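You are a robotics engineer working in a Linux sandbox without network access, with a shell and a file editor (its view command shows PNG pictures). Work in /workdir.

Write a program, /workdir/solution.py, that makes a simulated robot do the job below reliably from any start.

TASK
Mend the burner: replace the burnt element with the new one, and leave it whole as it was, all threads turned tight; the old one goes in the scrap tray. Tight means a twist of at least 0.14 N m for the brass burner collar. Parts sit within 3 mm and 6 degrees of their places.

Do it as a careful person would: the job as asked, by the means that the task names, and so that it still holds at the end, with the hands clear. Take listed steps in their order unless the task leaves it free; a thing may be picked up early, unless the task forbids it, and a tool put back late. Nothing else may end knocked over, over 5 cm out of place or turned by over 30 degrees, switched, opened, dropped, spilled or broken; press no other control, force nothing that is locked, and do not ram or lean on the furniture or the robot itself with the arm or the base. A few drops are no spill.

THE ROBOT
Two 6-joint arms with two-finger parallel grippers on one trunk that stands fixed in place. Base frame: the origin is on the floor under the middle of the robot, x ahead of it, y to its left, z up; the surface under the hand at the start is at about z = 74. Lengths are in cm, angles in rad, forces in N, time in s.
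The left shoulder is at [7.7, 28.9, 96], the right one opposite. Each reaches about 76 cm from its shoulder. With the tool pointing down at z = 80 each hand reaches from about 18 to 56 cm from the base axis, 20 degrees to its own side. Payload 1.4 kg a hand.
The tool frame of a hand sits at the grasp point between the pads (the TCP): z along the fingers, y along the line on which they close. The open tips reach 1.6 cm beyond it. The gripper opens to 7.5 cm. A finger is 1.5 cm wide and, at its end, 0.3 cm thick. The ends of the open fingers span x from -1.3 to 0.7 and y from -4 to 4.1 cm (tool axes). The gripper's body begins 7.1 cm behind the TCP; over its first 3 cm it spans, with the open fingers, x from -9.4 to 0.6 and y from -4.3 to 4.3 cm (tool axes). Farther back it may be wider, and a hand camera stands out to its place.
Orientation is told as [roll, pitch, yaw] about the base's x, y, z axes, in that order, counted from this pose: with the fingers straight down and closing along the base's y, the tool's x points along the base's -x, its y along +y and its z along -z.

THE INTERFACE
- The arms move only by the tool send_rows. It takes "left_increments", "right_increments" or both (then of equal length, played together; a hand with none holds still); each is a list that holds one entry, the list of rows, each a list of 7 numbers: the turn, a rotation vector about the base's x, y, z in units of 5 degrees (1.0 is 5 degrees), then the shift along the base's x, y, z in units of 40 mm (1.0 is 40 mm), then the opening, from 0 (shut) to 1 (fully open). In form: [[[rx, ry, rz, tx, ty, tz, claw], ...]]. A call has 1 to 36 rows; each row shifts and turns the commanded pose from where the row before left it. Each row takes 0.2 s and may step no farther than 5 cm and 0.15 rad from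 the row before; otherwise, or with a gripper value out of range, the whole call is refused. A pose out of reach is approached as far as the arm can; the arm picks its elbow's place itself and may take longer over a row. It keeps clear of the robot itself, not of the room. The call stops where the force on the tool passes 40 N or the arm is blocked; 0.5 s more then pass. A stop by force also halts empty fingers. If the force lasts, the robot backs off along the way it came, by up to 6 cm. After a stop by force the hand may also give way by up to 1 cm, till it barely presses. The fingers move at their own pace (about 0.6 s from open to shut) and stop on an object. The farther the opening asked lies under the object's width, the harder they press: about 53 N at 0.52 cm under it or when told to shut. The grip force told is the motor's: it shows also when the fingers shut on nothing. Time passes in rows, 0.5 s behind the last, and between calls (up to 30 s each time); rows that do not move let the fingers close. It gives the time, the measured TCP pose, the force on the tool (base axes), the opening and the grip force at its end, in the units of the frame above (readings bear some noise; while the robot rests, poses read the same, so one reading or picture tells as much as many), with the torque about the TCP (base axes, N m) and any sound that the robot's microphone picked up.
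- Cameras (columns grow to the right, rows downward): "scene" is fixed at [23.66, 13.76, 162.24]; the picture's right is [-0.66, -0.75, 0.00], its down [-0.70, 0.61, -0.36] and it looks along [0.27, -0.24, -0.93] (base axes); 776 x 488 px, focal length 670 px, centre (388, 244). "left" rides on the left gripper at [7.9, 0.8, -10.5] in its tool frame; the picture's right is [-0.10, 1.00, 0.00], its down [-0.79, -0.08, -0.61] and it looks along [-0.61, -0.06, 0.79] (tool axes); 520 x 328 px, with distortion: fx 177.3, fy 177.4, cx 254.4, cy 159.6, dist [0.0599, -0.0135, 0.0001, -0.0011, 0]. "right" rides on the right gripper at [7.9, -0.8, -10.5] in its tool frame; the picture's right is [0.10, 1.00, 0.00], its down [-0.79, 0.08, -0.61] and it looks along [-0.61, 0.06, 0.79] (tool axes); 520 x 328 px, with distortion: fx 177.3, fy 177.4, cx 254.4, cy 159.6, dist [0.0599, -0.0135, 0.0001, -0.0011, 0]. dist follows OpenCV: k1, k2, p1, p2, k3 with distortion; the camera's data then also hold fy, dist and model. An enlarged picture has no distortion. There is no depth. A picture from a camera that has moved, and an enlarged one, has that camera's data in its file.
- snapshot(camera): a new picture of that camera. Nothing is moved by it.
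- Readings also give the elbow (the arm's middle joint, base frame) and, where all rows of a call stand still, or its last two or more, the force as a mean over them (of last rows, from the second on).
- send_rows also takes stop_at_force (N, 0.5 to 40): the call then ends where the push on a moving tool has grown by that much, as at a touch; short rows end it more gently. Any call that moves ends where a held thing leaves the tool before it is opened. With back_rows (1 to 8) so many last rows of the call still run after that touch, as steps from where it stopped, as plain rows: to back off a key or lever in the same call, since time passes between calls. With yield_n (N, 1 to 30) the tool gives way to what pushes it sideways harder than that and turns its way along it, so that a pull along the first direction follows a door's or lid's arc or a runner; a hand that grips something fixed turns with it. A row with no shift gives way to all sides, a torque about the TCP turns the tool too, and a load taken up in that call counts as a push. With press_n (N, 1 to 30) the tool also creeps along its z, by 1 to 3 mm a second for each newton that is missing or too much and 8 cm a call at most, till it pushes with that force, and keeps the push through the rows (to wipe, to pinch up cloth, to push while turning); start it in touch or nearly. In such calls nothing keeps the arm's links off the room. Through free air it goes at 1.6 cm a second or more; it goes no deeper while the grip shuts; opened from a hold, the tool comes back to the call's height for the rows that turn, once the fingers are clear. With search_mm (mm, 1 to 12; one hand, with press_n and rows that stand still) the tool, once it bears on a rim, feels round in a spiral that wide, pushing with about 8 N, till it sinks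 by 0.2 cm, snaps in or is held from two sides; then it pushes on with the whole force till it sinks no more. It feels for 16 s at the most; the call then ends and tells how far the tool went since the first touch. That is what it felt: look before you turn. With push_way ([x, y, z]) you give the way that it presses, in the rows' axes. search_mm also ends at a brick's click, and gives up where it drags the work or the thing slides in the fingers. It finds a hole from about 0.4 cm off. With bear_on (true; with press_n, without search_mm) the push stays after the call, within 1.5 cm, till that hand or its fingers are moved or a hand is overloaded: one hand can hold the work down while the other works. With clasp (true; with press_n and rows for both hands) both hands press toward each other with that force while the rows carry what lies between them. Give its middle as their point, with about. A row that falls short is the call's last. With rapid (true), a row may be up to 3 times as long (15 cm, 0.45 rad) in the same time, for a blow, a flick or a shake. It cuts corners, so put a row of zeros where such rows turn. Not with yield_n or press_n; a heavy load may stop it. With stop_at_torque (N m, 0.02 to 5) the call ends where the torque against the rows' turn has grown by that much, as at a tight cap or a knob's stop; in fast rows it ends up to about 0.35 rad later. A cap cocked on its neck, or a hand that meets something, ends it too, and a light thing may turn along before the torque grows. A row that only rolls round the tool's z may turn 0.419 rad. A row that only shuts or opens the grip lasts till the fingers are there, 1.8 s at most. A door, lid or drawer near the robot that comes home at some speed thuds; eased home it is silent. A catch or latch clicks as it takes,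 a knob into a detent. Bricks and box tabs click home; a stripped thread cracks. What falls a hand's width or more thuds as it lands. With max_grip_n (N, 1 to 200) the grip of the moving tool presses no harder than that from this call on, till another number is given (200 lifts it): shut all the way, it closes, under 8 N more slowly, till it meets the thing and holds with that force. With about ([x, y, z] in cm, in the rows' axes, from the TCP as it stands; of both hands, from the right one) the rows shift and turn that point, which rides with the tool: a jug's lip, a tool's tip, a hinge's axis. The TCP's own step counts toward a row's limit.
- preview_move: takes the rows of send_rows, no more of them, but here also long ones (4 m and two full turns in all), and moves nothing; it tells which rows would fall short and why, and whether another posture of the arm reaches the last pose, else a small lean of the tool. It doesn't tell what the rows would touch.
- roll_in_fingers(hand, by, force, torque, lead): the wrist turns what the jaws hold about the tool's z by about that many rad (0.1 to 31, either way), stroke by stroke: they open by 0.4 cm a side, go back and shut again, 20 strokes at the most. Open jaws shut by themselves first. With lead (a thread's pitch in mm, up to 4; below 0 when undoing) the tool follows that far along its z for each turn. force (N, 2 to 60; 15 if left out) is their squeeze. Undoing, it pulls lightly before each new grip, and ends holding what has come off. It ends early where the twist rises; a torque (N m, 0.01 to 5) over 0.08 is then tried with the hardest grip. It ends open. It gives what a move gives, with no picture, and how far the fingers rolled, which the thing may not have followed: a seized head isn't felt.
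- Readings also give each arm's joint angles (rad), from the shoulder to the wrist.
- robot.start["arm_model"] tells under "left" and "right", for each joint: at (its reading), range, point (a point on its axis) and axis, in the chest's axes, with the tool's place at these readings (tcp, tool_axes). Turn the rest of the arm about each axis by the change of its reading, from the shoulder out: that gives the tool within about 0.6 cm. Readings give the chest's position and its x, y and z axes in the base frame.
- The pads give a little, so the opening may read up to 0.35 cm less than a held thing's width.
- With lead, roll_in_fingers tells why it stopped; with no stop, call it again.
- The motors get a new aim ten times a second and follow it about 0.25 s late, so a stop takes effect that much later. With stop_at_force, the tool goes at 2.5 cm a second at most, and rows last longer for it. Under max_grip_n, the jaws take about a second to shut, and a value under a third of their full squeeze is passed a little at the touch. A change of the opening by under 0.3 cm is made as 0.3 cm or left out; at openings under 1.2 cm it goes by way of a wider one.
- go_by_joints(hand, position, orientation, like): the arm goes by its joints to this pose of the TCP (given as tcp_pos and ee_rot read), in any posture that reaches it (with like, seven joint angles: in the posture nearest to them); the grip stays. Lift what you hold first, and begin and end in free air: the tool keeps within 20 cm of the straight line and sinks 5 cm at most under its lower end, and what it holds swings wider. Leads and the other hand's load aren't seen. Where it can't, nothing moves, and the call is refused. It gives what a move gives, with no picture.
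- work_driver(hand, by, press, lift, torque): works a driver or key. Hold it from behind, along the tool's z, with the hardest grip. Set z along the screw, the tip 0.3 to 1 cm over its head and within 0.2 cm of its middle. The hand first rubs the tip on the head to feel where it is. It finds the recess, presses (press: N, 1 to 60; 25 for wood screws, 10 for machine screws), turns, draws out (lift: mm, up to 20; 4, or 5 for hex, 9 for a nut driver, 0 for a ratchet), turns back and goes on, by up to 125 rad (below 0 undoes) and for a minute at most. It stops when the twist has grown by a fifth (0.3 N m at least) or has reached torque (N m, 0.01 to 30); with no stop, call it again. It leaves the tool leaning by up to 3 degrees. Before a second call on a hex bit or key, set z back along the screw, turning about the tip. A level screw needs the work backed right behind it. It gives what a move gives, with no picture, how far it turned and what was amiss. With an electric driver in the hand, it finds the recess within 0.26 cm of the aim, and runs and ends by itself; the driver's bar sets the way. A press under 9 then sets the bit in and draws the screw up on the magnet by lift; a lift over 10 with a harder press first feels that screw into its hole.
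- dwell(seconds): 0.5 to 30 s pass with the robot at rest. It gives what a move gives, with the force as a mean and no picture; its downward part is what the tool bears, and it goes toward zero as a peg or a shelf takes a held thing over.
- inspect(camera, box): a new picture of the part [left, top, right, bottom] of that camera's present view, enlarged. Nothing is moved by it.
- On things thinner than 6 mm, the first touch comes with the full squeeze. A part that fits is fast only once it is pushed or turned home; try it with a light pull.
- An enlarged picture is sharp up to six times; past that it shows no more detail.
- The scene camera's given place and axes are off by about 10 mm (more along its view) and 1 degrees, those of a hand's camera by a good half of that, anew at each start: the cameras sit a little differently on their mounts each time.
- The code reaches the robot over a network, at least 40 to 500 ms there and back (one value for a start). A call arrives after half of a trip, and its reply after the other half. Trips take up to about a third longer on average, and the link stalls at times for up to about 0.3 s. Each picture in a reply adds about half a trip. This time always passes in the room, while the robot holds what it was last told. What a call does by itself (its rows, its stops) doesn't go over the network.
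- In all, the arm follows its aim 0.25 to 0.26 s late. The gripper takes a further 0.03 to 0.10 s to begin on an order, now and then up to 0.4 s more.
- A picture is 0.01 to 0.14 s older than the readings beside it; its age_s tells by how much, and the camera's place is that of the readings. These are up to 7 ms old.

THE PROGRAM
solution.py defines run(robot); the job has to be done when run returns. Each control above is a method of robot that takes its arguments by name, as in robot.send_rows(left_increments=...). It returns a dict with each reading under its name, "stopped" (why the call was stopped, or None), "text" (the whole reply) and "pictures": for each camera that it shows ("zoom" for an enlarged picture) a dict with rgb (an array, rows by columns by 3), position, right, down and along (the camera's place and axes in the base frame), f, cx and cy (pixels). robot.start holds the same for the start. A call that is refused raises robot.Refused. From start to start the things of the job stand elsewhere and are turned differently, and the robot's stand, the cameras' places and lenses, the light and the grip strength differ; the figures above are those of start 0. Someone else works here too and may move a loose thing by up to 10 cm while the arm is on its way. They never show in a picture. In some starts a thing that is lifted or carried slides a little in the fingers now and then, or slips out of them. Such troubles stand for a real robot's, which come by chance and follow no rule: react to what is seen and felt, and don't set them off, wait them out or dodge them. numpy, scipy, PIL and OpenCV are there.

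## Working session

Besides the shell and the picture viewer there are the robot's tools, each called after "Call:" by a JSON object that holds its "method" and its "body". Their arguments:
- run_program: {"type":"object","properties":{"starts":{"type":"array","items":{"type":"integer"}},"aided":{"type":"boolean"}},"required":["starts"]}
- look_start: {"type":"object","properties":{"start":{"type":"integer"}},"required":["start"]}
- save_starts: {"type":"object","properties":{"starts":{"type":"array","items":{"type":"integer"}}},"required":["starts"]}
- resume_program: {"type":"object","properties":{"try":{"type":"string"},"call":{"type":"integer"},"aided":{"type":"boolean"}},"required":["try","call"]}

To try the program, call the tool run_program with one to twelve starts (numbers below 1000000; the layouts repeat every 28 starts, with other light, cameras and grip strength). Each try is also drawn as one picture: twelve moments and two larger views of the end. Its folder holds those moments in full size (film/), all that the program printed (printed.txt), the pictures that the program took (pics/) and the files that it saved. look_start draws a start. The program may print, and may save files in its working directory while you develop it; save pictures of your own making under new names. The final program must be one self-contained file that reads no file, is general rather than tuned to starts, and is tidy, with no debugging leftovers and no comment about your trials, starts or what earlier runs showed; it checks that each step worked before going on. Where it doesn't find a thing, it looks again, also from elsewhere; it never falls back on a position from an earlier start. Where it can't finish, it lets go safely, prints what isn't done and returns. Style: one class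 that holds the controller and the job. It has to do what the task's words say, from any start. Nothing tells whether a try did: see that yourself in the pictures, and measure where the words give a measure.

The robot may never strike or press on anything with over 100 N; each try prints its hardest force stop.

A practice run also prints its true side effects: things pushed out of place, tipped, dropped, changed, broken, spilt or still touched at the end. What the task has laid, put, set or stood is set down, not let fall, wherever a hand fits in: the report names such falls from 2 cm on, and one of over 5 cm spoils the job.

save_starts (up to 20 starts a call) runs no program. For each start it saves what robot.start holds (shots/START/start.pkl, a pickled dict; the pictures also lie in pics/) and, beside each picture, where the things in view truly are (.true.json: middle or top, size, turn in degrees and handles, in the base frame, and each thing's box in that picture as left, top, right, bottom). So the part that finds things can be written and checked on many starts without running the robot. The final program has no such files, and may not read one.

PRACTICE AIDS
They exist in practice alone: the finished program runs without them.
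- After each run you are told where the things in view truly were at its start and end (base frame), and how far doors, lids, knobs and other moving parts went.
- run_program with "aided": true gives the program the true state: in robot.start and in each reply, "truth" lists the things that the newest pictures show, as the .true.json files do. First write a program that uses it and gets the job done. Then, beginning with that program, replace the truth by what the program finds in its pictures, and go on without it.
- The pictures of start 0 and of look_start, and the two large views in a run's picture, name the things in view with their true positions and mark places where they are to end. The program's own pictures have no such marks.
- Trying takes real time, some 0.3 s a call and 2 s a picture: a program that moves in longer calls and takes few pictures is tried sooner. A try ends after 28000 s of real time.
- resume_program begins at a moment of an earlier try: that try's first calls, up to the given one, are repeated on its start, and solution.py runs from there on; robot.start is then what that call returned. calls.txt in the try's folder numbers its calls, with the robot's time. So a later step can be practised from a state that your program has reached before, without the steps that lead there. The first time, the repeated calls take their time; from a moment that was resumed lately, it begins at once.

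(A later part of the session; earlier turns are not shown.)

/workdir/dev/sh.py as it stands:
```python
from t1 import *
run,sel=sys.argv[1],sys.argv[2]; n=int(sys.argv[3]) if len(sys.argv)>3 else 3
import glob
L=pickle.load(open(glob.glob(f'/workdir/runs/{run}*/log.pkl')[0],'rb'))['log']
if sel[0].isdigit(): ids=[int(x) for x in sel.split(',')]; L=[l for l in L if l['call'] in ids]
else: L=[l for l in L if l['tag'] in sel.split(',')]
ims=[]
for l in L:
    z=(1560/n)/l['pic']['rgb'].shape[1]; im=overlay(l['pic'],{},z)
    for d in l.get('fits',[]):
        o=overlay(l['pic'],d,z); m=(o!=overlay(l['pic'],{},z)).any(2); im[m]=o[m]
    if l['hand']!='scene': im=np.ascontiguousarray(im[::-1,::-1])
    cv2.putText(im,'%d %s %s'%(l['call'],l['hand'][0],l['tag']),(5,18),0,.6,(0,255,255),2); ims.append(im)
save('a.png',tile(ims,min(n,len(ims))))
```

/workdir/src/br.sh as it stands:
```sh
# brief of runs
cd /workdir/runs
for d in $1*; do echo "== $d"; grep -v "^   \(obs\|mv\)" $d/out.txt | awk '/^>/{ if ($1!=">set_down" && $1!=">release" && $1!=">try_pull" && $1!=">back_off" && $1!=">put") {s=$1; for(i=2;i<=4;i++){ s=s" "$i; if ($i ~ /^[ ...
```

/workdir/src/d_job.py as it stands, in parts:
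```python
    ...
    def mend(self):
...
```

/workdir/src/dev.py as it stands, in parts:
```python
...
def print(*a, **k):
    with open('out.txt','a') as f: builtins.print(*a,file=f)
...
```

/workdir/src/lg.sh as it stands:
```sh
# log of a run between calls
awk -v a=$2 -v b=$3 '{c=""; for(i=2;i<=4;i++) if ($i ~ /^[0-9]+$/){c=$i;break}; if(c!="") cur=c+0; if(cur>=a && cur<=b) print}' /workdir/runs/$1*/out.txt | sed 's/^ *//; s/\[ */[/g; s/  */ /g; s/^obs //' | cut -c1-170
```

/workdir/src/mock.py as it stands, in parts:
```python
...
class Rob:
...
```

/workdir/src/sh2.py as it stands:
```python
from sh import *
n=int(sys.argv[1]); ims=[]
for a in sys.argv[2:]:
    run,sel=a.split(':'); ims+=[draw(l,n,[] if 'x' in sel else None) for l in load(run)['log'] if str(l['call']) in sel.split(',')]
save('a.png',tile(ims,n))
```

```bash
cd /workdir/src && cat mock.py; cat all28.sh; cat dev.py | head -120
```

```text
from off import *
import common,json
class Rob:
    class Refused(Exception): pass
    def __init__(s,n):
        s.start=common.start(n); s.tr=common.truth(n); s.now=dict(s.start); s.T={}; s.load=None; s.t=0; s.hits={}; s.calls=0
        g=lambda k:pose(rot([0,0,np.radians(s.tr[TRUE[k]]['yaw'])]),[*s.tr[TRUE[k]]['centre'][:2],74])
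        s.P={k:g(k) for k in('burner','tray','new')}; s.P.update({k:s.P['burner']@up(PARTS[k].seat) for k in('old','guard','collar','dome')})
        for h in SIDE: s.T[h]=pose(Rotation.from_euler('xyz',s.start[h+'_ee_rot']).as_matrix()@attitude(0,0),s.start[h+'_tcp_pos'])
        s.cmd=dict(s.T)
    def dwell(s,seconds): return s.now
    def send_rows(s,**k):
        h=[x for x in SIDE if x+'_increments' in k][0]; rows=np.array(k[h+'_increments'][0]); now=s.now=dict(s.now,stopped=None); s.calls+=1; s.t+=1+.2*len(rows); Ts=[]
        assert len(rows)<=36 and norm(rows[:,:3],axis=1).max()*5<np.degrees(.15) and norm(rows[:,3:6],axis=1).max()*4<5,rows
        for r in rows:
            if r[6]>0: s.load=None; now[h+'_opening']=7.5*r[6]
            elif not s.load:
                c=[n for n in('collar','guard','new','old','dome') if norm(apply(s.P[n],(0,0,PARTS[n].band[0]+.7))-apply(s.T[h],(0,0,1)))<.8]
                now[h+'_opening']=PARTS[c[0]].width if c else 0
                if c: s.load=c[0]; s.rel=inv(s.T[h])@s.P[c[0]]
            s.cmd[h]=s.T[h]=nudged(s.cmd[h],np.r_[np.radians(r[:3]*5),r[3:6]*4])
            if s.load:
                n=s.load; F=s.T[h]@s.rel; z0=s.P[n][2,3]
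                if apart(F,s.P['burner'])<1:
                    dz=max(74+PARTS[n].seat+THREAD*(n=='collar')-F[2,3],0)
                    if n=='collar' and (z0<79.955 or dz>0 and r[2]<-.1):
                        z=min(z0+np.radians(r[2]*5)/6.283*.25,79.96); dz=max(z,79.2)-F[2,3]; now[h+'_moment']=[0,0,.5*(z<79.2001)]
                        if z<79.2 and 'stop_at_torque' in k: now['stopped']='torque'
                else: dz=max(74+.4*(apart(F,s.P['tray'])<4)-extent(n,F)[0],0)
                s.T[h]=up(dz)@s.T[h]; s.P[n]=up(dz)@F
            Ts.append(s.T[h])
        if now['stopped']: s.cmd[h]=s.T[h]
        Ts=np.array(Ts); J,Tr,_=s.b.solve(h,Ts); ok=alike(Tr,Ts,.03,.5)
        if not ok[-1] or (~ok).sum()>2 and s.calls>3: s.hits['unreach']=s.hits.get('unreach',0)+1
        H=np.vstack([HULL,[(0,y*(now[h+'_opening']/2+.2),1.4,.3) for y in(1,-1)]]); pts=carried(Ts,H[:,:3])
        for n,o in s.tr.items():
            if (n in TRUE.values() and n!='spares block') or 'size' not in o: continue
            q=(pts-o['centre'])@rot([0,0,np.radians(o.get('yaw',0))]); d=(norm(np.maximum(abs(q)-np.array(o['size'])/2,0),axis=2)-H[:,3]).min()
            if n=='leaflet':
                sx,sy,sz=np.array(o['size'])/2; sg=np.sign(((np.array([0,0,0])-o['centre'])@rot([0,0,np.radians(o['yaw'])]))[1]); nn=np.array([sg*sz,sy])/np.hypot(sy,sz)
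                d=(np.maximum(norm(np.maximum(abs(q)-np.array(o['size'])/2,0),axis=2),q[...,1:]@nn-.5)-H[:,3]).min()
            if d<.05: s.hits[n[:6]]=min(s.hits.get(n[:6],(9,)),(float(round(d,1)),len(s.b.to_do()),s.calls))
        now.update({h+'_tcp_pos':s.T[h][:3,3],h+'_ee_rot':Rotation.from_matrix(s.T[h][:3,:3]@attitude(0,0).T).as_euler('xyz'),h+'_joint angles':J[-1]}); return now
class M(Mender):
    def picture(s,box=None): s.robot.t+=.6; s.pics=getattr(s,'pics',0)+1; return dict(hidden=np.zeros(3))
    def sight(s,*a): return True
    def observe(s,name,least=0):
        s.picture(); F=s.robot.P[name]
        if name!='burner': s.record(name,F)
        return True
    def find_pins(s): s.pins_seen=True
    def measure(s,pic,name,g,d): return g[0],1
    def spot_on_burner(s,name): return False
    def spot(s,name,*a): s.place[name]=s.robot.P[name]; return True
    def map_table(s):
        if 'burner' in s.lost or s.room.any(): return
        for h in('left','right','scene'):
            p=s.lenses[h]; rgb=p['rgb']
            if 'dist' in p: rgb=cv2.undistort(rgb,np.array([[p['f'],0,p['cx']],[0,p['fy'],p['cy']],[0,0,1]]),np.array(p['dist']))
            pic=dict(p,soft=cv2.GaussianBlur(rgb.astype(np.float32),(0,0),.7),hidden=np.zeros(rgb.shape[:2],bool),pose=pose(common.camR(p),p['position']))
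            s.room=np.maximum(s.room,bare_table(pic,s.place['burner']))
    def release(s,support):
        T=s.tool(); s.notes.append('%s>%s %s l%.2f h%.1f'%(s.load,s.hand[0],'(%.0f,%.0f)'%tuple(T[:2,3]) if support=='table' else support[0],np.arcsin(-T[2,0]),np.angle(np.exp(1j*(np.arctan2(-T[0,1],T[1,1])-s.bearing(T[:3,3]))))))
        super().release(support)
    def reach_for_collar(s,way):
        l,h=super().reach_for_collar(way); s.notes.append('scr %s l%.2f %.1f..%.1f'%(s.hand[0],l,h[0],h[-1])); return l,h
if __name__=='__main__':
  for n in map(int,sys.argv[1:]):
    t=time.time(); r=Rob(n); r.b=b=M(r); b.notes=[]; b.mend()
    print(n,'t%.0f calls %d pics %d cpu %.0f'%(r.t,r.calls,b.pics,time.time()-t),r.hits,' | '.join(b.notes[:6]))
cd /workdir/src; python mock.py 0 > /tmp/m0.txt 2>&1 || { tail -8 /tmp/m0.txt; exit; }
seq 0 27 | OMP_NUM_THREADS=1 xargs -P 2 -n 1 python mock.py > /tmp/m.txt 2>&1
grep -v '^[0-9]' /tmp/m.txt | sort | uniq -c | sort -rn | head -8 | cut -c1-200; grep '^[0-9]' /tmp/m.txt | sort -n | sed -E 's/ pics.*cpu [0-9]+//; s/\}.*/}/; s/ \{\}//; s/calls /c/' | tr '\n' ';' | cut -c1-1500

# ================= development only
import zlib, pickle, builtins, traceback, time as _time
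def print(*a, **k):
    with open('out.txt','a') as f: builtins.print(*a,file=f)
TRUE={'burner':'incense burner','new':'new element','old':'burnt element','guard':'clay guard ring','ring':'clay guard ring','dish':'steel incense dish','collar':'brass burner collar','dome':'pierced copper dome','tray':'scrap tray','block':'spares block'}
HALF={'burner':3.1,'new':1.2,'old':1.2,'guard':.85,'ring':.85,'dish':.75,'collar':2.55,'dome':2.9,'tray':1.1,'block':.85}
np.set_printoptions(suppress=True,linewidth=200)
_fit=fit
def fit(pic,guess,model,spread):
    out=_fit(pic,guess,model,spread)
    b=Dev.me
    if b is not None and b.log:
        pts,px,nr,st=model(out.frame)
        if len(pts)>3:
            seen,clear=edge_offsets(pic,px,nr,st,3)
            b.log[-1].setdefault('fits',[]).append(dict(pixels=px.astype(np.float32),ok=(clear>.2)&(abs(seen)<1.2),share=out.share,F=out.frame,guess=guess,spread=spread))
        b.share=out.share
    return out
class Dev(Mender):
    me=None; SKIP=('robot','log','states','now','lenses','arms')
    def __init__(s,robot,resume=None):
        Dev.me=s; s.log=[]; s.states={}; s.calls=0; s.tr={}; s.share=0; s.fresh=set()
        if resume:
            D=pickle.load(open(f'/workdir/runs/{resume[0]}/log.pkl','rb')); b=D['states'][resume[1]]; s.__dict__.update(pickle.loads(b if b[0]==0x80 else zlib.decompress(b))); s.lenses=D['lenses']; s.arms=D['arms']
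            s.__dict__.setdefault('surveyed',True); s.__dict__.setdefault('thread','tight' if s.__dict__.get('tight') else 'on')
            s.robot=robot; s.now=robot.start if 'clock' in robot.start else s.lastnow; s.calls=resume[1]
        else: super().__init__(robot)
        s.note(robot.start)
    def note(s,r):
        if r.get('truth') and r.get('pictures'): s.fresh=set()
        for o in r.get('truth') or []:
            if 'centre' in o: s.tr[o['name']]=o; s.fresh.add(o['name'])
    def keep(s):
        s.lastnow={k:v for k,v in s.now.items() if k not in('pictures','truth','arm_model')}
        s.states[s.calls]=zlib.compress(pickle.dumps({k:v for k,v in s.__dict__.items() if k not in s.SKIP}),1)
    def call(s,control,**k):
        s.keep(); s.calls+=1
        if s.calls>LIMIT: raise SystemError('too many calls')
        r=super().call(control,**k); s.note(r); s.lastcall=(control,k)
        if 'clock' in r:
            extra=[l for l in r['text'].split('\n') if not l.startswith(('clock','left_','right_','chest','stops so far','left joints','right joints'))]
            if extra or r['stopped']: print('  !!',s.calls,r['stopped'],extra)
        return r
    def picture(s,*a,**k):
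        pic=super().picture(*a,**k)
        import inspect
        st=[f.function for f in inspect.stack(0)[1:8] if f.function!='shoot']
        s.log.append(dict(call=s.calls,hand=s.hand,tag='/'.join(list(dict.fromkeys(st))[:3]),pic={k:v for k,v in pic.items() if k not in('tone','rgb','hidden','soft','maps')},jpg=cv2.imencode('.jpg',pic['rgb'],[1,96,7,0x111111])[1],hidden=cv2.imencode('.png',pic['hidden'].astype(np.uint8))[1],
            truth={n:s.tr[n] for n in s.fresh},tool=s.tool(),things={n:s.where(n) for n in s.things()},load=s.load,stack=dict(s.stack),opening=float(s.read('opening')),joints=s.read('joint angles'),reading=s.reading()))
        return pic
    def err(s,name):
        o=s.tr.get(TRUE[name])
        if o is None or TRUE[name] not in s.fresh or name not in s.things(): return ''
        F=s.where(name); return 'true %s t%d y%d err %s'%(o['centre'],o['tilt'],o['yaw'],(apply(F,(0,0,HALF[name]))-o['centre']).round(2))
    def observe(s,name,*a,**k):
        ok=super().observe(name,*a,**k); F=s.where(name); s.log[-1]['name']=name
        print('   obs',s.calls,name,'H' if name==s.load else 'S' if name in s.stack else '','%.2f'%s.share,'' if ok else 'FAIL',F[:3,3].round(2),'t%.1f y%.0f'%(np.degrees(tilt(F)),np.degrees(yaw(F))),s.err(name))
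        return ok
    def find_pins(s):
        super().find_pins(); s.log[-1]['name']='pins'; print('   pins',s.calls,s.pins_seen,np.round(s.pinfo,1),'y%.0f'%np.degrees(yaw(s.where('new'))),s.err('new'))
    def push(s,*t,**k):
        r=super().push(*t,**k); d=difference(t[-1],s.tool())
        print('   mv',s.calls,'~'*(k.get('shake',0)>0),s.tool()[:3,3].round(1),'miss',d[3:].round(2),'%.3f'%norm(d[:3]),'sag',s.sag[s.hand][3:].round(2),s.now[s.hand+'_ft_force']); return r
    def show(s,tag=''):
        h=s.hand; r=s.now; print(tag,s.calls,r['clock'],h[0],s.tool()[:3,3].round(2),'F',r.get(h+'_mean force',r[h+'_ft_force']),'M',r[h+'_moment'],'op',r[h+'_opening'],r[h+'_grip_force'])
    def dump(s):
        s.keep(); pickle.dump(dict(log=s.log,states=s.states,tr=s.tr,lenses=s.lenses,arms=s.arms),open('log.pkl','wb'))
RESUME=None; LIMIT=800
def run(robot):
    b=Dev(robot,RESUME); t=_time.time(); c=_time.process_time()
    try: job(b)
    except Exception: print(traceback.format_exc()[-1500:])
    finally: b.dump(); print('END calls',b.calls,'clock',b.now['clock'],'real %.0f cpu %.0f'%(_time.time()-t,_time.process_time()-c))
```

```bash
cd /workdir/src && cat b_geo.py
```

```text
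# ---------------------------------------------------------------------------------------------- geometry

def rot(vector):
    """Rotation matrix of a rotation vector."""
    return cv2.Rodrigues(np.array(vector, float))[0]


def pose(turn=np.eye(3), place=(0, 0, 0)):
    """Pose of a rotation matrix and a position."""
    out = np.eye(4)
    out[:3, :3], out[:3, 3] = turn, place
    return out


def spin(angle):
    """A turn about z."""
    return pose(rot([0, 0, angle]))


def about(pivot, vector):
    """A turn by a rotation vector about a point."""
    turn = rot(vector)
    return pose(turn, pivot - turn @ pivot)


def attitude(heading, lean):
    """The tool's axes with the fingers leaning from straight down toward a heading."""
    return rot([0, 0, heading]) @ rot([0, np.pi - lean, 0])


def square_up(axes):
    """The rotation matrix nearest to three rounded axes."""
    u, _, v = np.linalg.svd(np.array(axes, float).T)
    return u @ v


def nudged(frame, step):
    """The pose turned about its own origin by step[:3] and shifted by step[3:]."""
    return pose(rot(step[:3]) @ frame[:3, :3], frame[:3, 3] + step[3:])


def difference(a, b):
    """The step that nudges pose b onto pose a."""
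    turn = Rotation.from_matrix(a[..., :3, :3] @ b[..., :3, :3].swapaxes(-1, -2))
    return np.concatenate([turn.as_rotvec(), a[..., :3, 3] - b[..., :3, 3]], -1)


def alike(a, b, turn, shift):
    step = difference(a, b)
    return (norm(step[..., :3], axis=-1) < turn) & (norm(step[..., 3:], axis=-1) < shift)


def apply(frame, points):
    return np.asarray(points, float) @ frame[:3, :3].T + frame[:3, 3]


def carried(frames, points):
    """The places of points on each of many poses."""
    return np.asarray(points, float) @ frames[:, :3, :3].swapaxes(1, 2) + frames[:, None, :3, 3]


def twists(axes, pivot):
    """The twists (columns) of unit turns about, and unit shifts along, three axes through a point."""
    return np.block([[axes, np.zeros((3, 3))], [np.cross(pivot, axes.T).T, axes]])


def tilt(frame):
    return np.arccos(np.clip(frame[2, 2], -1, 1))


def yaw(frame):
    return np.arctan2(frame[1, 0] - frame[0, 1], frame[0, 0] + frame[1, 1])


def apart(a, b):
    """The level distance between two poses."""
    return norm(a[:2, 3] - b[:2, 3])


def title(name):
    return PARTS[name].title if name in PARTS else name


def extent(name, frame):
    """The lowest and the highest z of a thing."""
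    rims = np.vstack([profile(shape)[0] + (0, at[2, 3]) for shape, at in BODIES[name]])
    middle, swing = frame[2, 3] + rims[:, 1] * frame[2, 2], rims[:, 0] * np.sin(tilt(frame))
    return (middle - swing).min(), (middle + swing).max()


def middle_of(name, frame):
    return apply(frame, (0, 0, np.mean(extent(name, up(0)))))


def lying(name, turn):
    """The pose of a thing, turned by a rotation vector, that lies on the plane z = 0 over the origin."""
    frame = pose(rot(turn))
    return pose(rot(turn), (*-middle_of(name, frame)[:2], -extent(name, frame)[0]))


def clearance(tools, obstacles):
    """How far the hand behind its finger tips keeps off the table and off upright cylinders, at each pose."""
    points = carried(tools, HULL[:, :3])[:, :, None]
    gaps = np.maximum(norm(points[..., :2] - obstacles[:, :2], axis=3) - obstacles[:, 2], points[..., 2] - obstacles[:, 3])
    return (np.dstack([gaps, points[..., 2] - TABLE_Z]) - HULL[:, 3:]).min((1, 2))


def off_trunk(tools):
    """How far the hand keeps off the robot's trunk, at each pose."""
    points = carried(tools, HULL[:, :3])
    return np.maximum(points[..., 0] - HULL[:, 3] - 17, abs(points[..., 1]) - 43).min(1)


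def resting_poses(name):
    """The ways in which a thing may lie over the origin: its poses, how far they may be off, and whether it is askew."""
    doubt = (0.06, 0.06, 0.15, 2.5, 2.5, 1.5) if name == "burner" else (0.04, 0.04, 0.2, 1.5, 1.5, 0.4)
    if name not in PARTS:
        return [([spin(step * np.pi / 12) for step in range(6 if name == "burner" else 12)], doubt, False)]

    def tilted(tilts):
        return [spin(turn) @ lying(name, (angle, 0, 0)) for angle in tilts
                for turn in np.linspace(0, 2 * np.pi, 1 + int(11.5 * np.sqrt(np.sin(angle))), endpoint=False)]
    return [([up(0)], doubt, False), (tilted((0, *PARTS[name].rests)), doubt, False),
            (tilted(np.linspace(0, 1 if name == "guard" else np.pi, 8)), (0.2, 0.2, 0.2, 1.5, 1.5, 1.5), True)]


def grip_on(name, heading, lean):
    """The tool's pose on a part, with the part's axis between the middles of the pads."""
    low, high = PARTS[name].band
    corners = np.array([0.8, -0.7]) * np.sin(lean) + 0.6 * np.cos(lean)
    height = low + corners.max() if abs(lean) < np.pi / 2 else high + corners.min()
    return pose(attitude(heading, lean), (0, 0, height)) @ pose(place=(0.1, 0, -1))


# ---------------------------------------------------------------------------------------------- vision

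def to_pixels(pic, points):
    """Pixels of points in the camera's frame."""
    return points[..., :2] / np.maximum(points[..., 2:], 0.1) * pic["f"] + (pic["cx"] - 0.5, pic["cy"] - 0.5)


def to_rays(pic, pixels):
    flat = (np.asarray(pixels, float) - (pic["cx"] - 0.5, pic["cy"] - 0.5)) / pic["f"]
    return np.concatenate([flat, np.ones_like(flat[..., :1])], -1)


def sample(image, pixels):
    pixels = pixels.astype(np.float32)
    return cv2.remap(image, pixels[..., 0], pixels[..., 1], cv2.INTER_LINEAR, borderMode=cv2.BORDER_REPLICATE)


def tone(colours):
    """Light, redness and yellowness of colours, on a scale whose steps do not change with the lighting."""
    return np.log(np.asarray(colours, np.float32) + 12) @ np.float32([[0.3, 1, 0], [0.5, -1, 1], [0.2, 0, -1]])


def in_view(pic, pixels):
    """Which pixels lie in the picture and clear of the hand."""
    height, width = pic["hidden"].shape
    inside = (pixels > 3).all(-1) & (pixels < (width - 4, height - 4)).all(-1)
    inside[inside] = ~pic["hidden"][tuple(pixels[inside][:, ::-1].astype(int).T)]
    return inside


def profile(shape):
    rows = SHAPES[shape]
    return np.array([row[:2] for row in rows], float), np.array([row[2] for row in rows[1:]], float)


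def placed(bodies, frame):
    return [(shape, frame @ at) for shape, at in bodies]


def cast(bodies, rays):
    """Depth and colour of what each ray from the camera meets first."""
    depth = np.full(len(rays), np.inf)
    colour = np.tile(np.array(TABLE, float), (len(rays), 1))
    for shape, frame in bodies:
        corners, colours = profile(shape)
        eye, ways = inv(frame)[:3, 3], rays @ inv(frame)[:3, :3].T
        ball = norm(corners * (1.5 if shape in SQUARE else 1, 1), axis=1).max()
        near = np.flatnonzero(norm(np.cross(eye, ways), axis=1) < ball * norm(ways, axis=1))
        if not len(near):
            continue
        way, start, run = ways[near, None], corners[:-1], np.diff(corners, axis=0)
        length = norm(run, axis=1)
        a, b = run[:, 1] / length, -run[:, 0] / length
        k, m = a * start[:, 0] + b * (start[:, 1] - eye[2]), b * way[..., 2]
        with np.errstate(all="ignore"):
            if shape in SQUARE:
                t = np.array([(k - s * a * eye[i]) / (m + s * a * way[..., i]) for i in (0, 1) for s in (1, -1)])
            else:
                qa = a * a * (way[..., :2] ** 2).sum(-1) - m * m
                qb = a * a * (way[..., :2] @ eye[:2]) + k * m
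                root = np.sqrt(np.maximum(qb * qb - qa * (a * a * (eye[:2] @ eye[:2]) - k * k), 0))
                t = np.array([(-qb - root) / qa, (-qb + root) / qa])
            x, y, z = (eye[i] + t * way[..., i] for i in range(3))
            r = (np.maximum(abs(x), abs(y)) if shape in SQUARE else np.hypot(x, y)) - start[:, 0]
            z = z - start[:, 1]
            along = a * z - b * r
            hit = (abs(a * r + b * z) < 1e-3) & (along >= 0) & (along <= length) & (t > 0)
        t = np.where(hit, t, np.inf).min(0)
        first = t.min(1) < depth[near]
        depth[near[first]], colour[near[first]] = t.min(1)[first], colours[t.argmin(1)[first]]
    return depth, colour


def outline(shape, frame, spacing):
    """Points and tangents, in the camera's frame, of a solid's edges and silhouette."""
    corners, _ = profile(shape)
    eye = inv(frame)[:3, 3]
    points, tangents = [], []
    for r, z in corners[corners[:, 0] > 0]:
        if shape in SQUARE:
            s = np.linspace(-r, r, int(2 * r / spacing) + 3)[1:-1]
            for quarter in range(4):
                turn = rot([0, 0, quarter * np.pi / 2])
                points.append(np.c_[s * 0 + r, s, s * 0 + z] @ turn.T)
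                tangents.append(np.tile(turn[:, 1], (len(s), 1)))
        else:
            s = np.linspace(0, 2 * np.pi, max(int(2 * np.pi * r / spacing), 12), endpoint=False)
            points.append(np.c_[r * np.cos(s), r * np.sin(s), s * 0 + z])
            tangents.append(np.c_[-np.sin(s), np.cos(s), s * 0])
    for (r, z), (dr, dz) in zip(corners, np.diff(corners, axis=0)):
        if abs(dz) < 0.05:
            continue
        if shape in SQUARE:
            sides = product((1, -1), repeat=2)
        else:
            cosine = (r + dr / dz * (eye[2] - z)) / max(norm(eye[:2]), 1e-6)
            if abs(cosine) >= 1:
                continue
            angles = np.arctan2(eye[1], eye[0]) + np.arccos(cosine) * np.array([1, -1])
            sides = zip(np.cos(angles), np.sin(angles))
        count = int(np.hypot(dr, dz) / spacing * 1.3) + 1
        s = (np.arange(count) + 0.5) / count
        for x, y in sides:
            run = np.array([dr * x, dr * y, dz])
            points.append((r * x, r * y, z) + s[:, None] * run)
            tangents.append(np.tile(run / norm(run), (count, 1)))
    return apply(frame, np.vstack(points)), np.vstack(tangents) @ frame[:3, :3].T


def drawn(pic, points, tangents):
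    """Those edge points that lie in the picture, with their pixels and normals."""
    pixels = to_pixels(pic, points)
    along = to_pixels(pic, points + 0.01 * tangents) - pixels
    normals = along[:, ::-1] * (1, -1) / (norm(along, axis=1, keepdims=True) + 1e-9)
    keep = (points[:, 2] > 2) & in_view(pic, pixels)
    return points[keep], pixels[keep], normals[keep]


def solid_edges(pic, bodies, others=(), spacing=0.2):
    """A model of solids: for a pose it gives the visible edge points, their pixels, normals and colour steps."""
    def model(frame):
        scene = placed(bodies, frame)
        lines = [outline(shape, at, spacing) for shape, at in scene]
        points, pixels, normals = drawn(pic, *map(np.vstack, zip(*lines)))
        scene += others
        keep = cast(scene, to_rays(pic, pixels))[0] > points[:, 2] - 0.12
        points, pixels, normals = points[keep], pixels[keep], normals[keep]
        ahead, behind = (cast(scene, to_rays(pic, pixels + s * normals))[1] for s in (1, -1))
        steps, keep = tone(ahead) - tone(behind), np.flatnonzero(norm(ahead - behind, axis=1) > 20)
        marks = np.c_[pixels * frame[2, 3] // (0.7 * spacing * pic["f"]), normals * steps[:, :1] > 0]
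        keep = keep[np.unique(marks[keep], axis=0, return_index=True)[1]]  # edges that fall together count once
        return points[keep], pixels[keep], normals[keep], steps[keep]
    return model


def finger_edges(pic, opening):
    """The same kind of model for the outline of the camera's own fingers."""
    points, tangents = [], []
    for side in (1, -1):
        line = (FINGER + (0, opening / 2, 0)) * (1, side, 1)
        for a, b in zip(line, line[1:]):
            count = int(np.clip(norm(b - a) / 0.1, 2, 10))
            points.extend(a + (np.arange(count)[:, None] + 0.5) / count * (b - a))
            tangents.extend([side * (a - b)] * count)

    def model(frame):
        shown = drawn(pic, apply(frame, points), tangents @ frame[:3, :3].T)
        return *shown, np.tile([1.0, 0, 0], (len(shown[0]), 1))
    return model


def edge_offsets(pic, pixels, normals, steps, reach):
    """How far along its normal each expected edge is seen (px), and how well it answers to its step (0 to 1)."""
    offsets = np.arange(-reach - 1.5, reach + 1.51, 0.5)
    line, along = pixels[:, None] + offsets[:, None] * normals[:, None], normals[:, None, ::-1] * (1.5, -1.5)
    strip = sum(sample(pic["soft"], line + s * along) for s in (-1, 0, 1)) / 3
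    size = norm(strip[:, 5:-1] - strip[:, 1:-5], axis=2)
    change, offsets = tone(strip[:, 6:]) - tone(strip[:, :-6]), offsets[3:-3]
    hue = norm(steps[:, 1:], axis=1, keepdims=True) + 1e-6
    by_hue = np.maximum(np.einsum("nkc,nc->nk", change[..., 1:], steps[:, 1:]), 0) / hue ** 2
    by_light = np.tanh(abs(change[..., 0]) / 0.08) * np.where(change[..., 0] * steps[:, :1] > 0, 1, 0.75)
    blend = 0.7 * np.minimum(hue / 0.5, 1)
    quality = (blend * np.tanh(by_hue / 0.3) + (1 - blend) * by_light) * np.tanh(size / 8)
    quality[:, 1:-1] *= (size[:, 1:-1] >= size[:, :-2]) & (size[:, 1:-1] > size[:, 2:])
    best = 1 + (quality * size ** 0.1 * np.exp(-0.5 * (offsets / reach) ** 2))[:, 1:-1].argmax(1)
    rows = np.arange(len(best))
    before, middle, after = (size[rows, best + i] for i in (-1, 0, 1))
    fine = np.clip(0.5 * (after - before) / np.maximum(2 * middle - before - after, 1e-6), -1, 1)
    return offsets[best] + 0.5 * fine, np.clip(quality[rows, best] * 1.6 - 0.3, 0, 1)


def edge_maps(pic, shrink):
    """How clearly warmth and light rise in each of 16 directions, near each pixel of the shrunk picture."""
    if shrink not in pic["maps"]:
        small, hidden = (cv2.resize(pic[key].astype(np.float32), None, fx=shrink, fy=shrink,
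                                    interpolation=cv2.INTER_AREA) for key in ("soft", "hidden"))
        tones, maps = tone(small), []
        for channel, faint in ((tones[..., 1] + tones[..., 2], 0.08), (tones[..., 0], 0.04)):
            dy, dx = np.gradient(channel)
            size = np.hypot(dx, dy) + 1e-6
            for angle in np.arange(16) * np.pi / 8:
                cosine = np.maximum(dx * float(np.cos(angle)) + dy * float(np.sin(angle)), 0) / size
                rise = size * size / (size * size + faint ** 2) * np.square(cosine * cosine * cosine)
                maps.append(np.where(hidden > 0, 0.3, 0.3 * rise + 0.7 * cv2.dilate(rise, None)))
        pic["maps"][shrink] = maps[:16], [np.maximum(maps[16 + i], 0.75 * maps[16 + (i + 8) % 16]) for i in range(16)]
    return pic["maps"][shrink]


def matches(pic, guess, model, spread):
    """The best few shifts of a guessed pose for laying its edges on the picture's: (score, pose) of each."""
    points, pixels, normals, steps = model(guess)
    if len(points) < 12:
        return []
    shrink = 0.5 ** (max(round(2 * np.log2(np.ptp(pixels, axis=0).max() / 70)), 0) / 2)
    warm, light = edge_maps(pic, shrink)
    middle = points.mean(0)
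    slope = np.c_[np.eye(2), -middle[:2] / middle[2]] * pic["f"] * shrink / middle[2]
    doubt = slope @ spread[3:, 3:] @ slope.T + np.eye(2)
    reach = np.minimum(2.5 * np.sqrt(np.diag(doubt)), 100).astype(int)
    shifts = np.stack(np.meshgrid(*(np.arange(-r, r + 1) for r in reach)), -1)
    score, every = 0, slice(None, None, len(points) // 200 + 1)
    for pixel, normal, step in zip(pixels[every], normals[every], steps[every]):
        way = round(np.arctan2(normal[1], normal[0]) * 8 / np.pi)
        blend = 0.7 * min(abs(step[1] + step[2]) / 0.5, 1)
        for maps, rise, weight in ((warm, step[1] + step[2], blend), (light, step[0], 1 - blend)):
            score += weight * cv2.getRectSubPix(maps[(way + 8 * (rise < 0)) % 16], tuple(2 * reach + 1),
                                                tuple((pixel + 0.5) * shrink - 0.5))
    score *= (1 - 0.02 * (shifts @ inv(doubt) * shifts).sum(-1)) / len(pixels[every])
    peaks = (score >= cv2.dilate(score, np.ones((5, 5)))) & (score > 0.8 * score.max())
    gain = spread[3:, 3:] @ slope.T @ inv(doubt)
    return [(score[peaks][i], pose(place=gain @ shifts[peaks][i]) @ guess) for i in np.argsort(-score[peaks])[:3]]


def refine(pic, frame, guess, model, spread):
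    """Pull a model's edges onto the nearest like edges of the picture."""
    firm = inv(spread)
    for wide in (0.05, 0.035, 0.02, 0.01, 0):
        points, pixels, normals, steps = model(frame)
        if len(points) < 12:
            return Fit(0.0, guess, None)
        span = np.ptp(pixels, axis=0).max()
        reach = np.clip(round(wide * span), 3, 12)
        seen, clear = edge_offsets(pic, pixels, normals, steps, reach)
        pull = np.c_[normals, -(normals * points[:, :2]).sum(1) / points[:, 2]] * pic["f"] / points[:, 2:]
        slope = np.c_[np.cross(points - frame[:3, 3], pull), pull]
        step, back = np.zeros(6), difference(guess, frame)
        for width in reach * np.array([1.0, 0.7, 0.5, 0.4, 0.3]):
            weight = clear / (1 + ((seen - slope @ step) / width) ** 2) ** 2 / EDGE_NOISE ** 2
            info = slope.T @ (slope * weight[:, None])
            step = np.linalg.solve(info + firm, slope.T @ (weight * seen) + firm @ back)
        frame = nudged(frame, step)
    return Fit(float(np.mean(clear * (abs(seen - slope @ step) < min(0.6 + 0.005 * span, 1.8)))), frame, info)


def fit(pic, guesses, model, spread):
    """The best fit of a model to a picture, from guessed poses (camera's frame) with the covariance spread."""
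    starts = []
    for guess in guesses:
        ray = guess[:3, 3]
        count = min(int(45 / np.sqrt(ray @ inv(spread[3:, 3:]) @ ray)), 2 if len(guesses) < 8 else 0)
        for farther in 0.04 * np.arange(-count, count + 1):
            starts += [(*match, guess) for match in matches(pic, pose(place=farther * ray) @ guess, model, spread)]
    starts.sort(key=lambda start: -start[0])
    best = Fit(0.0, guesses[0], None)
    for _, frame, guess in starts[:4 + len(guesses) // 8]:
        best = max(best, refine(pic, frame, guess, model, spread), key=lambda found: found.share)
        if best.share > 0.8:
            break
    return best


def from_above(pic, image, height=0.0):
    """An image of a picture's size as it lies over the cells of the grid; zero where these are not seen."""
    points = apply(inv(pic["pose"]), GRID + (0, 0, height))
    pixels = to_pixels(pic, points)
    steep = norm(points, axis=2) < 2.6 * (pic["pose"][2, 3] - TABLE_Z)
    return sample(image.astype(np.float32), pixels) * (in_view(pic, pixels) & (points[..., 2] > 2) & steep)


def edgy(pic):
    """Which pixels lie at an edge."""
    slope = norm(np.gradient(cv2.GaussianBlur(tone(pic["soft"]), (0, 0), 0.8), axis=(0, 1)), axis=(0, 3))
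    return cv2.dilate(np.uint8(slope > 0.012 + 2 * np.percentile(slope, 25)), None) > 0


def bare_table(pic, burner):
    """The radius of bare table seen round each cell. The table is the plain surface next to the burner."""
    room = cv2.distanceTransform(np.uint8(from_above(pic, ~edgy(pic)) > 0.9), cv2.DIST_L2, 5) * CELL
    labels = cv2.connectedComponents(np.uint8(room > 0.7))[1]
    distance = norm(GRID - burner[:3, 3], axis=2)
    votes = (labels > 0) * (distance < 11) * np.exp(-distance / 3) * from_above(pic, pic["soft"].mean(2)) ** 4
    return room * (labels > 0) * (labels == np.bincount(labels.ravel(), votes.ravel()).argmax())


def disc_mean(cells, radius):
    kernel = cv2.getStructuringElement(cv2.MORPH_ELLIPSE, (2 * round(radius / CELL) + 1,) * 2)
    return cv2.filter2D(np.float32(cells), -1, kernel / kernel.sum())


def roundness(light, seen, radius):
    """How much the edges near each cell run in circles round it."""
    dx, dy = np.gradient(light) * cv2.erode(seen, None)
    edges = (dx + 1j * dy) ** 2 / (dx * dx + dy * dy + 0.03 ** 2)
    x, y = np.mgrid[-7:8, -7:8] * CELL
    rings = np.exp(2j * np.arctan2(y, x)) * (np.hypot(x, y) > 0.7) * (np.hypot(x, y) < radius + 0.4)
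    votes = cv2.filter2D(edges.real, -1, rings.real) + cv2.filter2D(edges.imag, -1, rings.imag)
    return cv2.dilate(np.maximum(votes, 0), None) / abs(rings).sum()


def likeness(pic, name, room):
    """How much each cell looks like the middle of a thing: of its tone and, for a part, round and amid bare table."""
    look, tones, edges = LOOKS[name], tone(pic["soft"]), edgy(pic)
    tones[..., 0] -= np.percentile(tones[..., 0], 85)
    like = ((tones > look.low) & (tones < look.high)).all(2) & (edges | (name != "new"))
    like, plain, light, seen = (from_above(pic, image, look.height)
                                for image in (like, ~edges, tones[..., 0], np.ones_like(like)))
    score = disc_mean(like, look.radius)
    if name not in PARTS:
        return cv2.GaussianBlur(score, (0, 0), 1.5)
    amid = disc_mean(plain * (0.3 + 0.7 * (room > 0)), look.radius + 4) / (disc_mean(seen, look.radius + 4) + 0.1)
    return score * (0.3 + amid) * (0.02 + roundness(light, seen, look.radius))


def peaks_of(score, spacing, least):
    """The cells where a score peaks, the best first."""
    score = score.copy()
    while score.max() > least:
        cell = np.unravel_index(score.argmax(), score.shape)
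        yield cell
        score[norm(GRID - GRID[cell], axis=2) < spacing] = least
```

```bash
cd /workdir/src && cat x8.py; cat > m2.py <<'E'
from mock import *
class M2(M):
    def swing_back(s,l,h):
        r=super().swing_back(l,h); print('sb',s.robot.calls,'%.3f'%r,s.thread); return r
    def bring(s,n,sup):
        print('bring',n,sup,s.robot.calls); super().bring(n,sup)
r=Rob(int(sys.argv[1])); r.b=b=M2(r); b.notes=[]; b.mend(); print(b.notes[:14])
E
python m2.py 16 2>&1 | head -70 | tr '\n' ';' | cut -c1-2500
```

```text
def traced(name):
    f=getattr(Mender,name)
    def g(s,*a,**k):
        s.show('>'+name+' '+' '.join(x for x in a if isinstance(x,str)))
        return f(s,*a,**k)
    setattr(Dev,name,g)
for n in 'take put seat set_down release unscrew tighten twist_home find calibrate survey back_off wiggle try_pull let_go'.split(): traced(n)
def job(b): b.mend()
bring dome table 9;bring collar table 21;sb 29 0.093 on;sb 34 0.187 on;sb 39 0.280 on;sb 44 0.374 on;sb 49 0.468 on;sb 54 0.561 on;sb 59 0.655 off;sb 64 0.749 off;sb 69 0.825 off;sb 74 0.896 off;sb 79 0.970 off;sb 84 1.041 off;sb 89 1.110 off;sb 94 1.182 off;sb 99 1.250 off;sb 104 1.320 off;sb 109 1.391 off;Trying again: the collar does not come up its thread.;bring collar table 110;bring guard table 123;bring old tray 135;bring new burner 150;bring guard burner 162;bring collar burner 176;bring collar burner 198;sb 206 0.667 on;sb 211 0.573 on;sb 216 0.480 on;sb 221 0.386 on;sb 226 0.292 on;sb 231 0.199 on;sb 236 0.105 on;sb 241 0.035 on;sb 254 0.000 on;bring collar burner 255;sb 263 0.093 on;sb 268 0.187 on;sb 273 0.280 on;sb 278 0.374 on;sb 283 0.428 on;sb 288 0.522 on;sb 293 0.602 on;sb 298 0.696 off;sb 303 0.777 off;sb 308 0.849 off;sb 313 0.917 off;sb 318 0.995 off;sb 323 1.059 off;sb 328 1.131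 off;sb 333 1.204 off;sb 338 1.266 off;sb 343 1.342 off;Trying again: the collar does not come up its thread.;bring collar burner 344;bring collar burner 367;sb 375 0.667 on;sb 380 0.573 on;sb 385 0.480 on;sb 390 0.386 on;sb 395 0.292 on;sb 400 0.199 on;sb 405 0.105 on;sb 410 0.035 on;sb 423 0.000 on;bring collar burner 424;sb 432 0.093 on;sb 437 0.187 on;sb 442 0.280 on;
```

```bash
cd /workdir/src && sed -i "s/print('bring',n,sup,s.robot.calls);/print('bring',n,sup,s.robot.calls,s.thread,(s.stack[n][:3,3].round(2),round(tilt(s.stack[n]),3)) if n in s.stack else '');/" m2.py && python m2.py 16 2>&1 | grep -v '^sb' | head -14 | cut -c1-200; sh lg.sh 031_start20 196 215 | cut -c1-190
```

```text
bring dome table 9 on (array([0. , 0. , 9.6]), np.float64(0.0))
bring collar table 21 on (array([0. , 0. , 5.2]), np.float64(0.0))
Trying again: the collar does not come up its thread.
bring collar table 110 off (array([-0.35,  0.18,  6.59]), np.float64(0.01))
bring guard table 123 off (array([0. , 0. , 6.2]), np.float64(0.0))
bring old tray 135 off (array([0. , 0. , 5.2]), np.float64(0.0))
bring new burner 150 off 
bring guard burner 162 off 
bring collar burner 176 off 
bring collar burner 198 off (array([-0.1 , -0.11,  5.96]), np.float64(0.003))
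bring collar burner 255 tight (array([ 0.35, -0.5 ,  5.2 ]), np.float64(0.017))
Trying again: the collar does not come up its thread.
bring collar burner 344 off (array([-0.24,  0.79,  6.54]), np.float64(0.02))
bring collar burner 367 off (array([-0.1 , -0.11,  5.96]), np.float64(0.003))
mv 196 ~ [38. 9.6 84. ] miss [0.18 0.24 0.6 ] 0.013 sag [0.3 -0.25 -0.08] [-0.9, -1.3, -1.4]
mv 198 [38. 9.5 87.1] miss [0.16 0.27 0.9 ] 0.026 sag [0.3 -0.25 -0.08] [-1.8, -1.6, -2.4]
199 collar H 0.92 [38.12 9.74 84.25] t0.8 y24 true [36.9, 10.1, 86.8] t1 y-164 err [1.25 -0.34 -0. ]
mv 200 [41.2 -3.5 88.8] miss [0.15 0.3 0.67] 0.018 sag [0.3 -0.25 -0.08] [-3.3, -2.7, -2.8]
mv 201 [41. -3.3 79.1] miss [0.25 0.14 0.29] 0.010 sag [0.37 -0.11 0.23] [-0.9, 0.6, -1.5]
202 collar H 0.89 [41.24 -3.17 76.21] t0.5 y15 true [40.2, -2.8, 79.0] t0 y-173 err [1.04 -0.35 -0.24]
mv 203 [41.1 -3.5 77.9] miss [0.17 0.25 0.22] 0.012 sag [0.47 -0.05 0.34] [-5.7, -4.3, -0.2]
mv 204 ~ [41.3 -3.2 76.6] miss [-0.04 0.03 -0.24] 0.003 sag [0.51 0. 0.39] [-0.6, -0.3, -0.6]
mv 205 ~ [41.5 -3.2 76.6] miss [-0.18 -0.04 -0.64] 0.010 sag [0.51 0. 0.39] [-1.5, -0.6, 0.7]
mv 206 [41.4 -3.1 76.7] miss [0.05 -0.07 -0.14] 0.002 sag [0.51 0. 0.39] [-0.8, -1.7, -1.1]
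mv 208 [41.8 -3. 83.5] miss [-0.29 -0.08 -0.42] 0.013 sag [0.51 0. 0.39] [0.1, -0.8, -1.2]
209 collar 0.81 [41.76 -3.05 73.79] t0.2 y15 true [40.6, -2.6, 76.5] t0 y-172 err [1.16 -0.45 -0.16]
mv 210 [38. 10. 89.1] miss [0.05 -0.16 -0.47] 0.016 sag [0.41 -0.02 0.25] [-5.2, -6.6, -0.6]
mv 211 ~ [38.2 9.8 88.2] miss [-0.19 -0.01 -0.03] 0.002 sag [0.44 -0.1 0.02] [-1.3, -0.1, -0.4]
212 burner 0.79 [38.25 10.09 74. ] t0.1 y23 true [37.1, 10.4, 77.1] t0 y-66 err [1.16 -0.31 0. ]
Trying again: the guard ring and the dish have come apart.
mv 214 [37.9 9.4 91.7] miss [-0.01 0.03 -0.13] 0.005 sag [0.26 -0.11 -0. ] [-0.1, -1.4, -0.2]
mv 215 [37.7 9.4 92.9] miss [-0.12 -0.05 0.06] 0.005 sag [0.26 -0.1 -0.04] [-5.8, -7.1, -3.0]
```

```bash
cd /workdir/src && python sh2.py 3 031_start20:212,452,553 && sh br.sh 031_start20 | cut -c1-150 | head -90
```

```text
== 031_start20
  DROP 68 ('dome', np.True_) 1.0
  Trying again: the dome slipped out of the fingers.
  DROP 179 ('collar', np.True_) 3.2
  Trying again: the collar slipped out of the fingers.
  Trying again: the guard ring and the dish have come apart.
  DROP 241 ('ring', np.True_) 1.2
  Trying again: the guard ring slipped out of the fingers.
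  DROP 301 ('old', np.True_) 2.7
  Trying again: the burnt element slipped out of the fingers.
  Trying again: the new element is not where it was.
  DROP 353 ('new', np.False_) 2.0
  Trying again: the new element slipped out of the fingers.
     pins 377 True [ 99.   45.8  18.  -21.9  -4.5] y22 true [48.2, 18.5, 76.9] t31 y22 err [-0.29  0.85 -0.08]
  DROP 406 ('ring', np.False_) 1.1
  Trying again: the guard ring slipped out of the fingers.
  Trying again: the dish is not where it was.
  Trying again: the dish is not where it was.
  DROP 501 ('dish', np.False_) 1.1
  Trying again: the dish slipped out of the fingers.
  Trying again: the dish is not where it was.
  DROP 651 ('collar', np.False_) 1.5
  Trying again: the collar slipped out of the fingers.
  DROP 795 ('dome', np.False_) 1.9
  Trying again: the dome slipped out of the fingers.
  The burner is mended.
  END calls 835 clock 1371.2 real 1322 cpu 158
```

View /workdir/view/a.png

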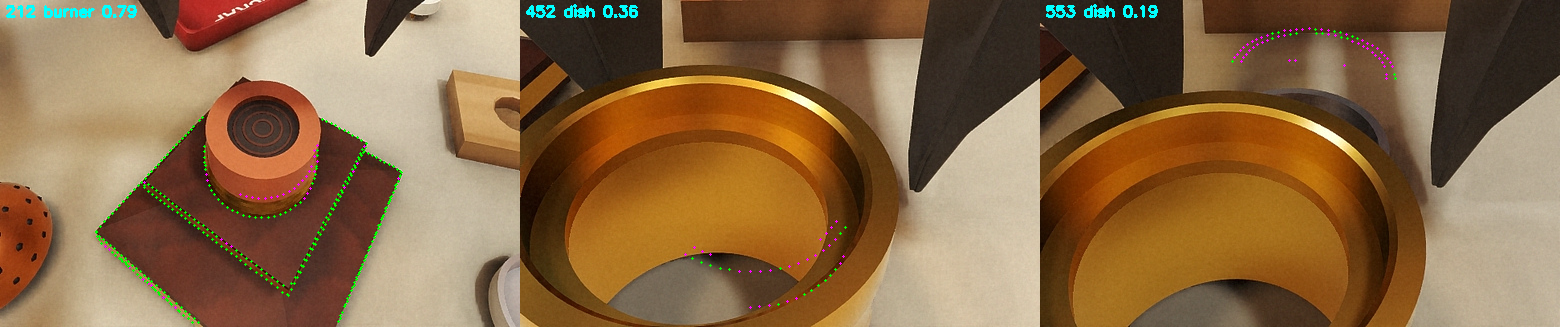

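```bash
cd /workdir/src && cat sh2.py; sh lg.sh 031_start20 212 250 | grep -v '^mv' | cut -c1-170; echo ...; sh lg.sh 031_start20 445 560 | grep -v '^mv' | cut -c1-150
```

```text
from sh import *
n=int(sys.argv[1]); ims=[]
for a in sys.argv[2:]:
    run,sel=a.split(':'); ims+=[draw(l,n,[] if 'x' in sel else None) for l in load(run)['log'] if str(l['call']) in sel.split(',')]
save('a.png',tile(ims,n))
212 burner 0.79 [38.25 10.09 74. ] t0.1 y23 true [37.1, 10.4, 77.1] t0 y-66 err [1.16 -0.31 0. ]
Trying again: the guard ring and the dish have come apart.
216 burner 0.81 [38.26 10.11 74. ] t0.1 y24 true [37.1, 10.4, 77.1] t0 y-66 err [1.17 -0.29 0. ]
226 ring 0.64 [38.14 9.86 80.37] t0.6 y0 true [37.0, 10.3, 81.1] t0 y-65 err [1.15 -0.44 0.12]
228 burner 0.86 [38.28 10.11 74. ] t0.1 y23 true [37.1, 10.4, 77.1] t0 y-66 err [1.18 -0.3 0. ]
236 ring 0.69 [38.13 9.95 80.36] t0.2 y0 true [37.0, 10.3, 81.1] t0 y-65 err [1.13 -0.35 0.11]
238 ring 0.68 [38.06 10. 80.3 ] t0.2 y0 true [37.0, 10.3, 81.1] t0 y-65 err [1.06 -0.3 0.05]
240 ring 0.68 [38.11 9.99 80.31] t0.2 y0 true [37.0, 10.3, 81.1] t0 y-65 err [1.11 -0.31 0.06]
DROP 241 ('ring', np.True_) 1.2
Trying again: the guard ring slipped out of the fingers.
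249 burner 0.80 [38.27 10.12 74. ] t0.1 y23 true [37.1, 10.4, 77.1] t0 y-66 err [1.18 -0.29 0. ]
...
446 burner 0.79 [36.85 10.97 74.01] t0.2 y26 true [37.1, 10.4, 77.1] t0 y-66 err [-0.24 0.57 0.01]
447 ring S 0.75 [36.9 10.97 80.39] t0.2 y26 true [37.1, 10.5, 81.1] t0 y-69 err [-0.2 0.47 0.14]
450 dish 0.66 [45.2 0.2 73.97] t0.6 y-0 true [45.3, -0.3, 74.7] t0 y-69 err [-0.11 0.49 0.02]
452 dish 0.36 FAIL [45.2 0.2 73.97] t0.6 y-0 
Trying again: the dish is not where it was.
462 dish 0.28 FAIL [34.21 5.47 76.82] t103.3 y-65 true [45.3, -0.3, 74.7] t0 y-69 err [-11.74 5.45 1.95]
478 dish 0.59 [45.25 0.1 73.98] t0.3 y-0 true [45.3, -0.3, 74.7] t0 y-69 err [-0.04 0.4 0.03]
481 dish 0.59 [45.27 0.22 73.92] t0.4 y-0 true [45.3, -0.3, 74.7] t0 y-69 err [-0.02 0.52 -0.03]
483 dish 0.34 FAIL [45.27 0.22 73.92] t0.4 y-0 true [45.3, -0.3, 74.7] t0 y-69 err [-0.02 0.52 -0.03]
Trying again: the dish is not where it was.
493 dish 0.62 [45.29 0.15 73.9 ] t0.1 y-0 true [45.3, -0.3, 74.7] t0 y-69 err [-0.01 0.45 -0.05]
496 dish 0.73 [45.27 0.34 73.84] t0.1 y-0 true [45.3, -0.3, 74.7] t0 y-69 err [-0.03 0.64 -0.11]
498 dish 0.78 [45.26 0.37 73.81] t0.3 y-0 true [45.3, -0.3, 74.7] t0 y-69 err [-0.04 0.68 -0.14]
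500 dish 0.76 [45.24 0.38 73.82] t0.4 y0 true [45.3, -0.3, 74.7] t0 y-69 err [-0.06 0.68 -0.13]
DROP 501 ('dish', np.False_) 1.1
Trying again: the dish slipped out of the fingers.
530 dish 0.17 FAIL [44.51 -1.5 74. ] t0.9 y-0 true [45.2, -0.6, 74.7] t0 y-69 err [-0.68 -0.89 0.05]
539 dish 0.57 FAIL [44.85 -1.32 74.09] t1.4 y-0 true [45.2, -0.6, 74.7] t0 y-69 err [-0.34 -0.7 0.14]
548 dish 0.59 [45.32 -0.29 73.9 ] t0.2 y-0 true [45.2, -0.6, 74.7] t0 y-69 err [0.12 0.31 -0.05]
551 dish 0.59 [45.23 -0.1 73.89] t0.2 y-0 true [45.2, -0.6, 74.7] t0 y-69 err [0.04 0.5 -0.06]
553 dish 0.19 FAIL [45.23 -0.1 73.89] t0.2 y-0 true [45.2, -0.6, 74.7] t0 y-69 err [0.04 0.5 -0.06]
Trying again: the dish is not where it was.
```

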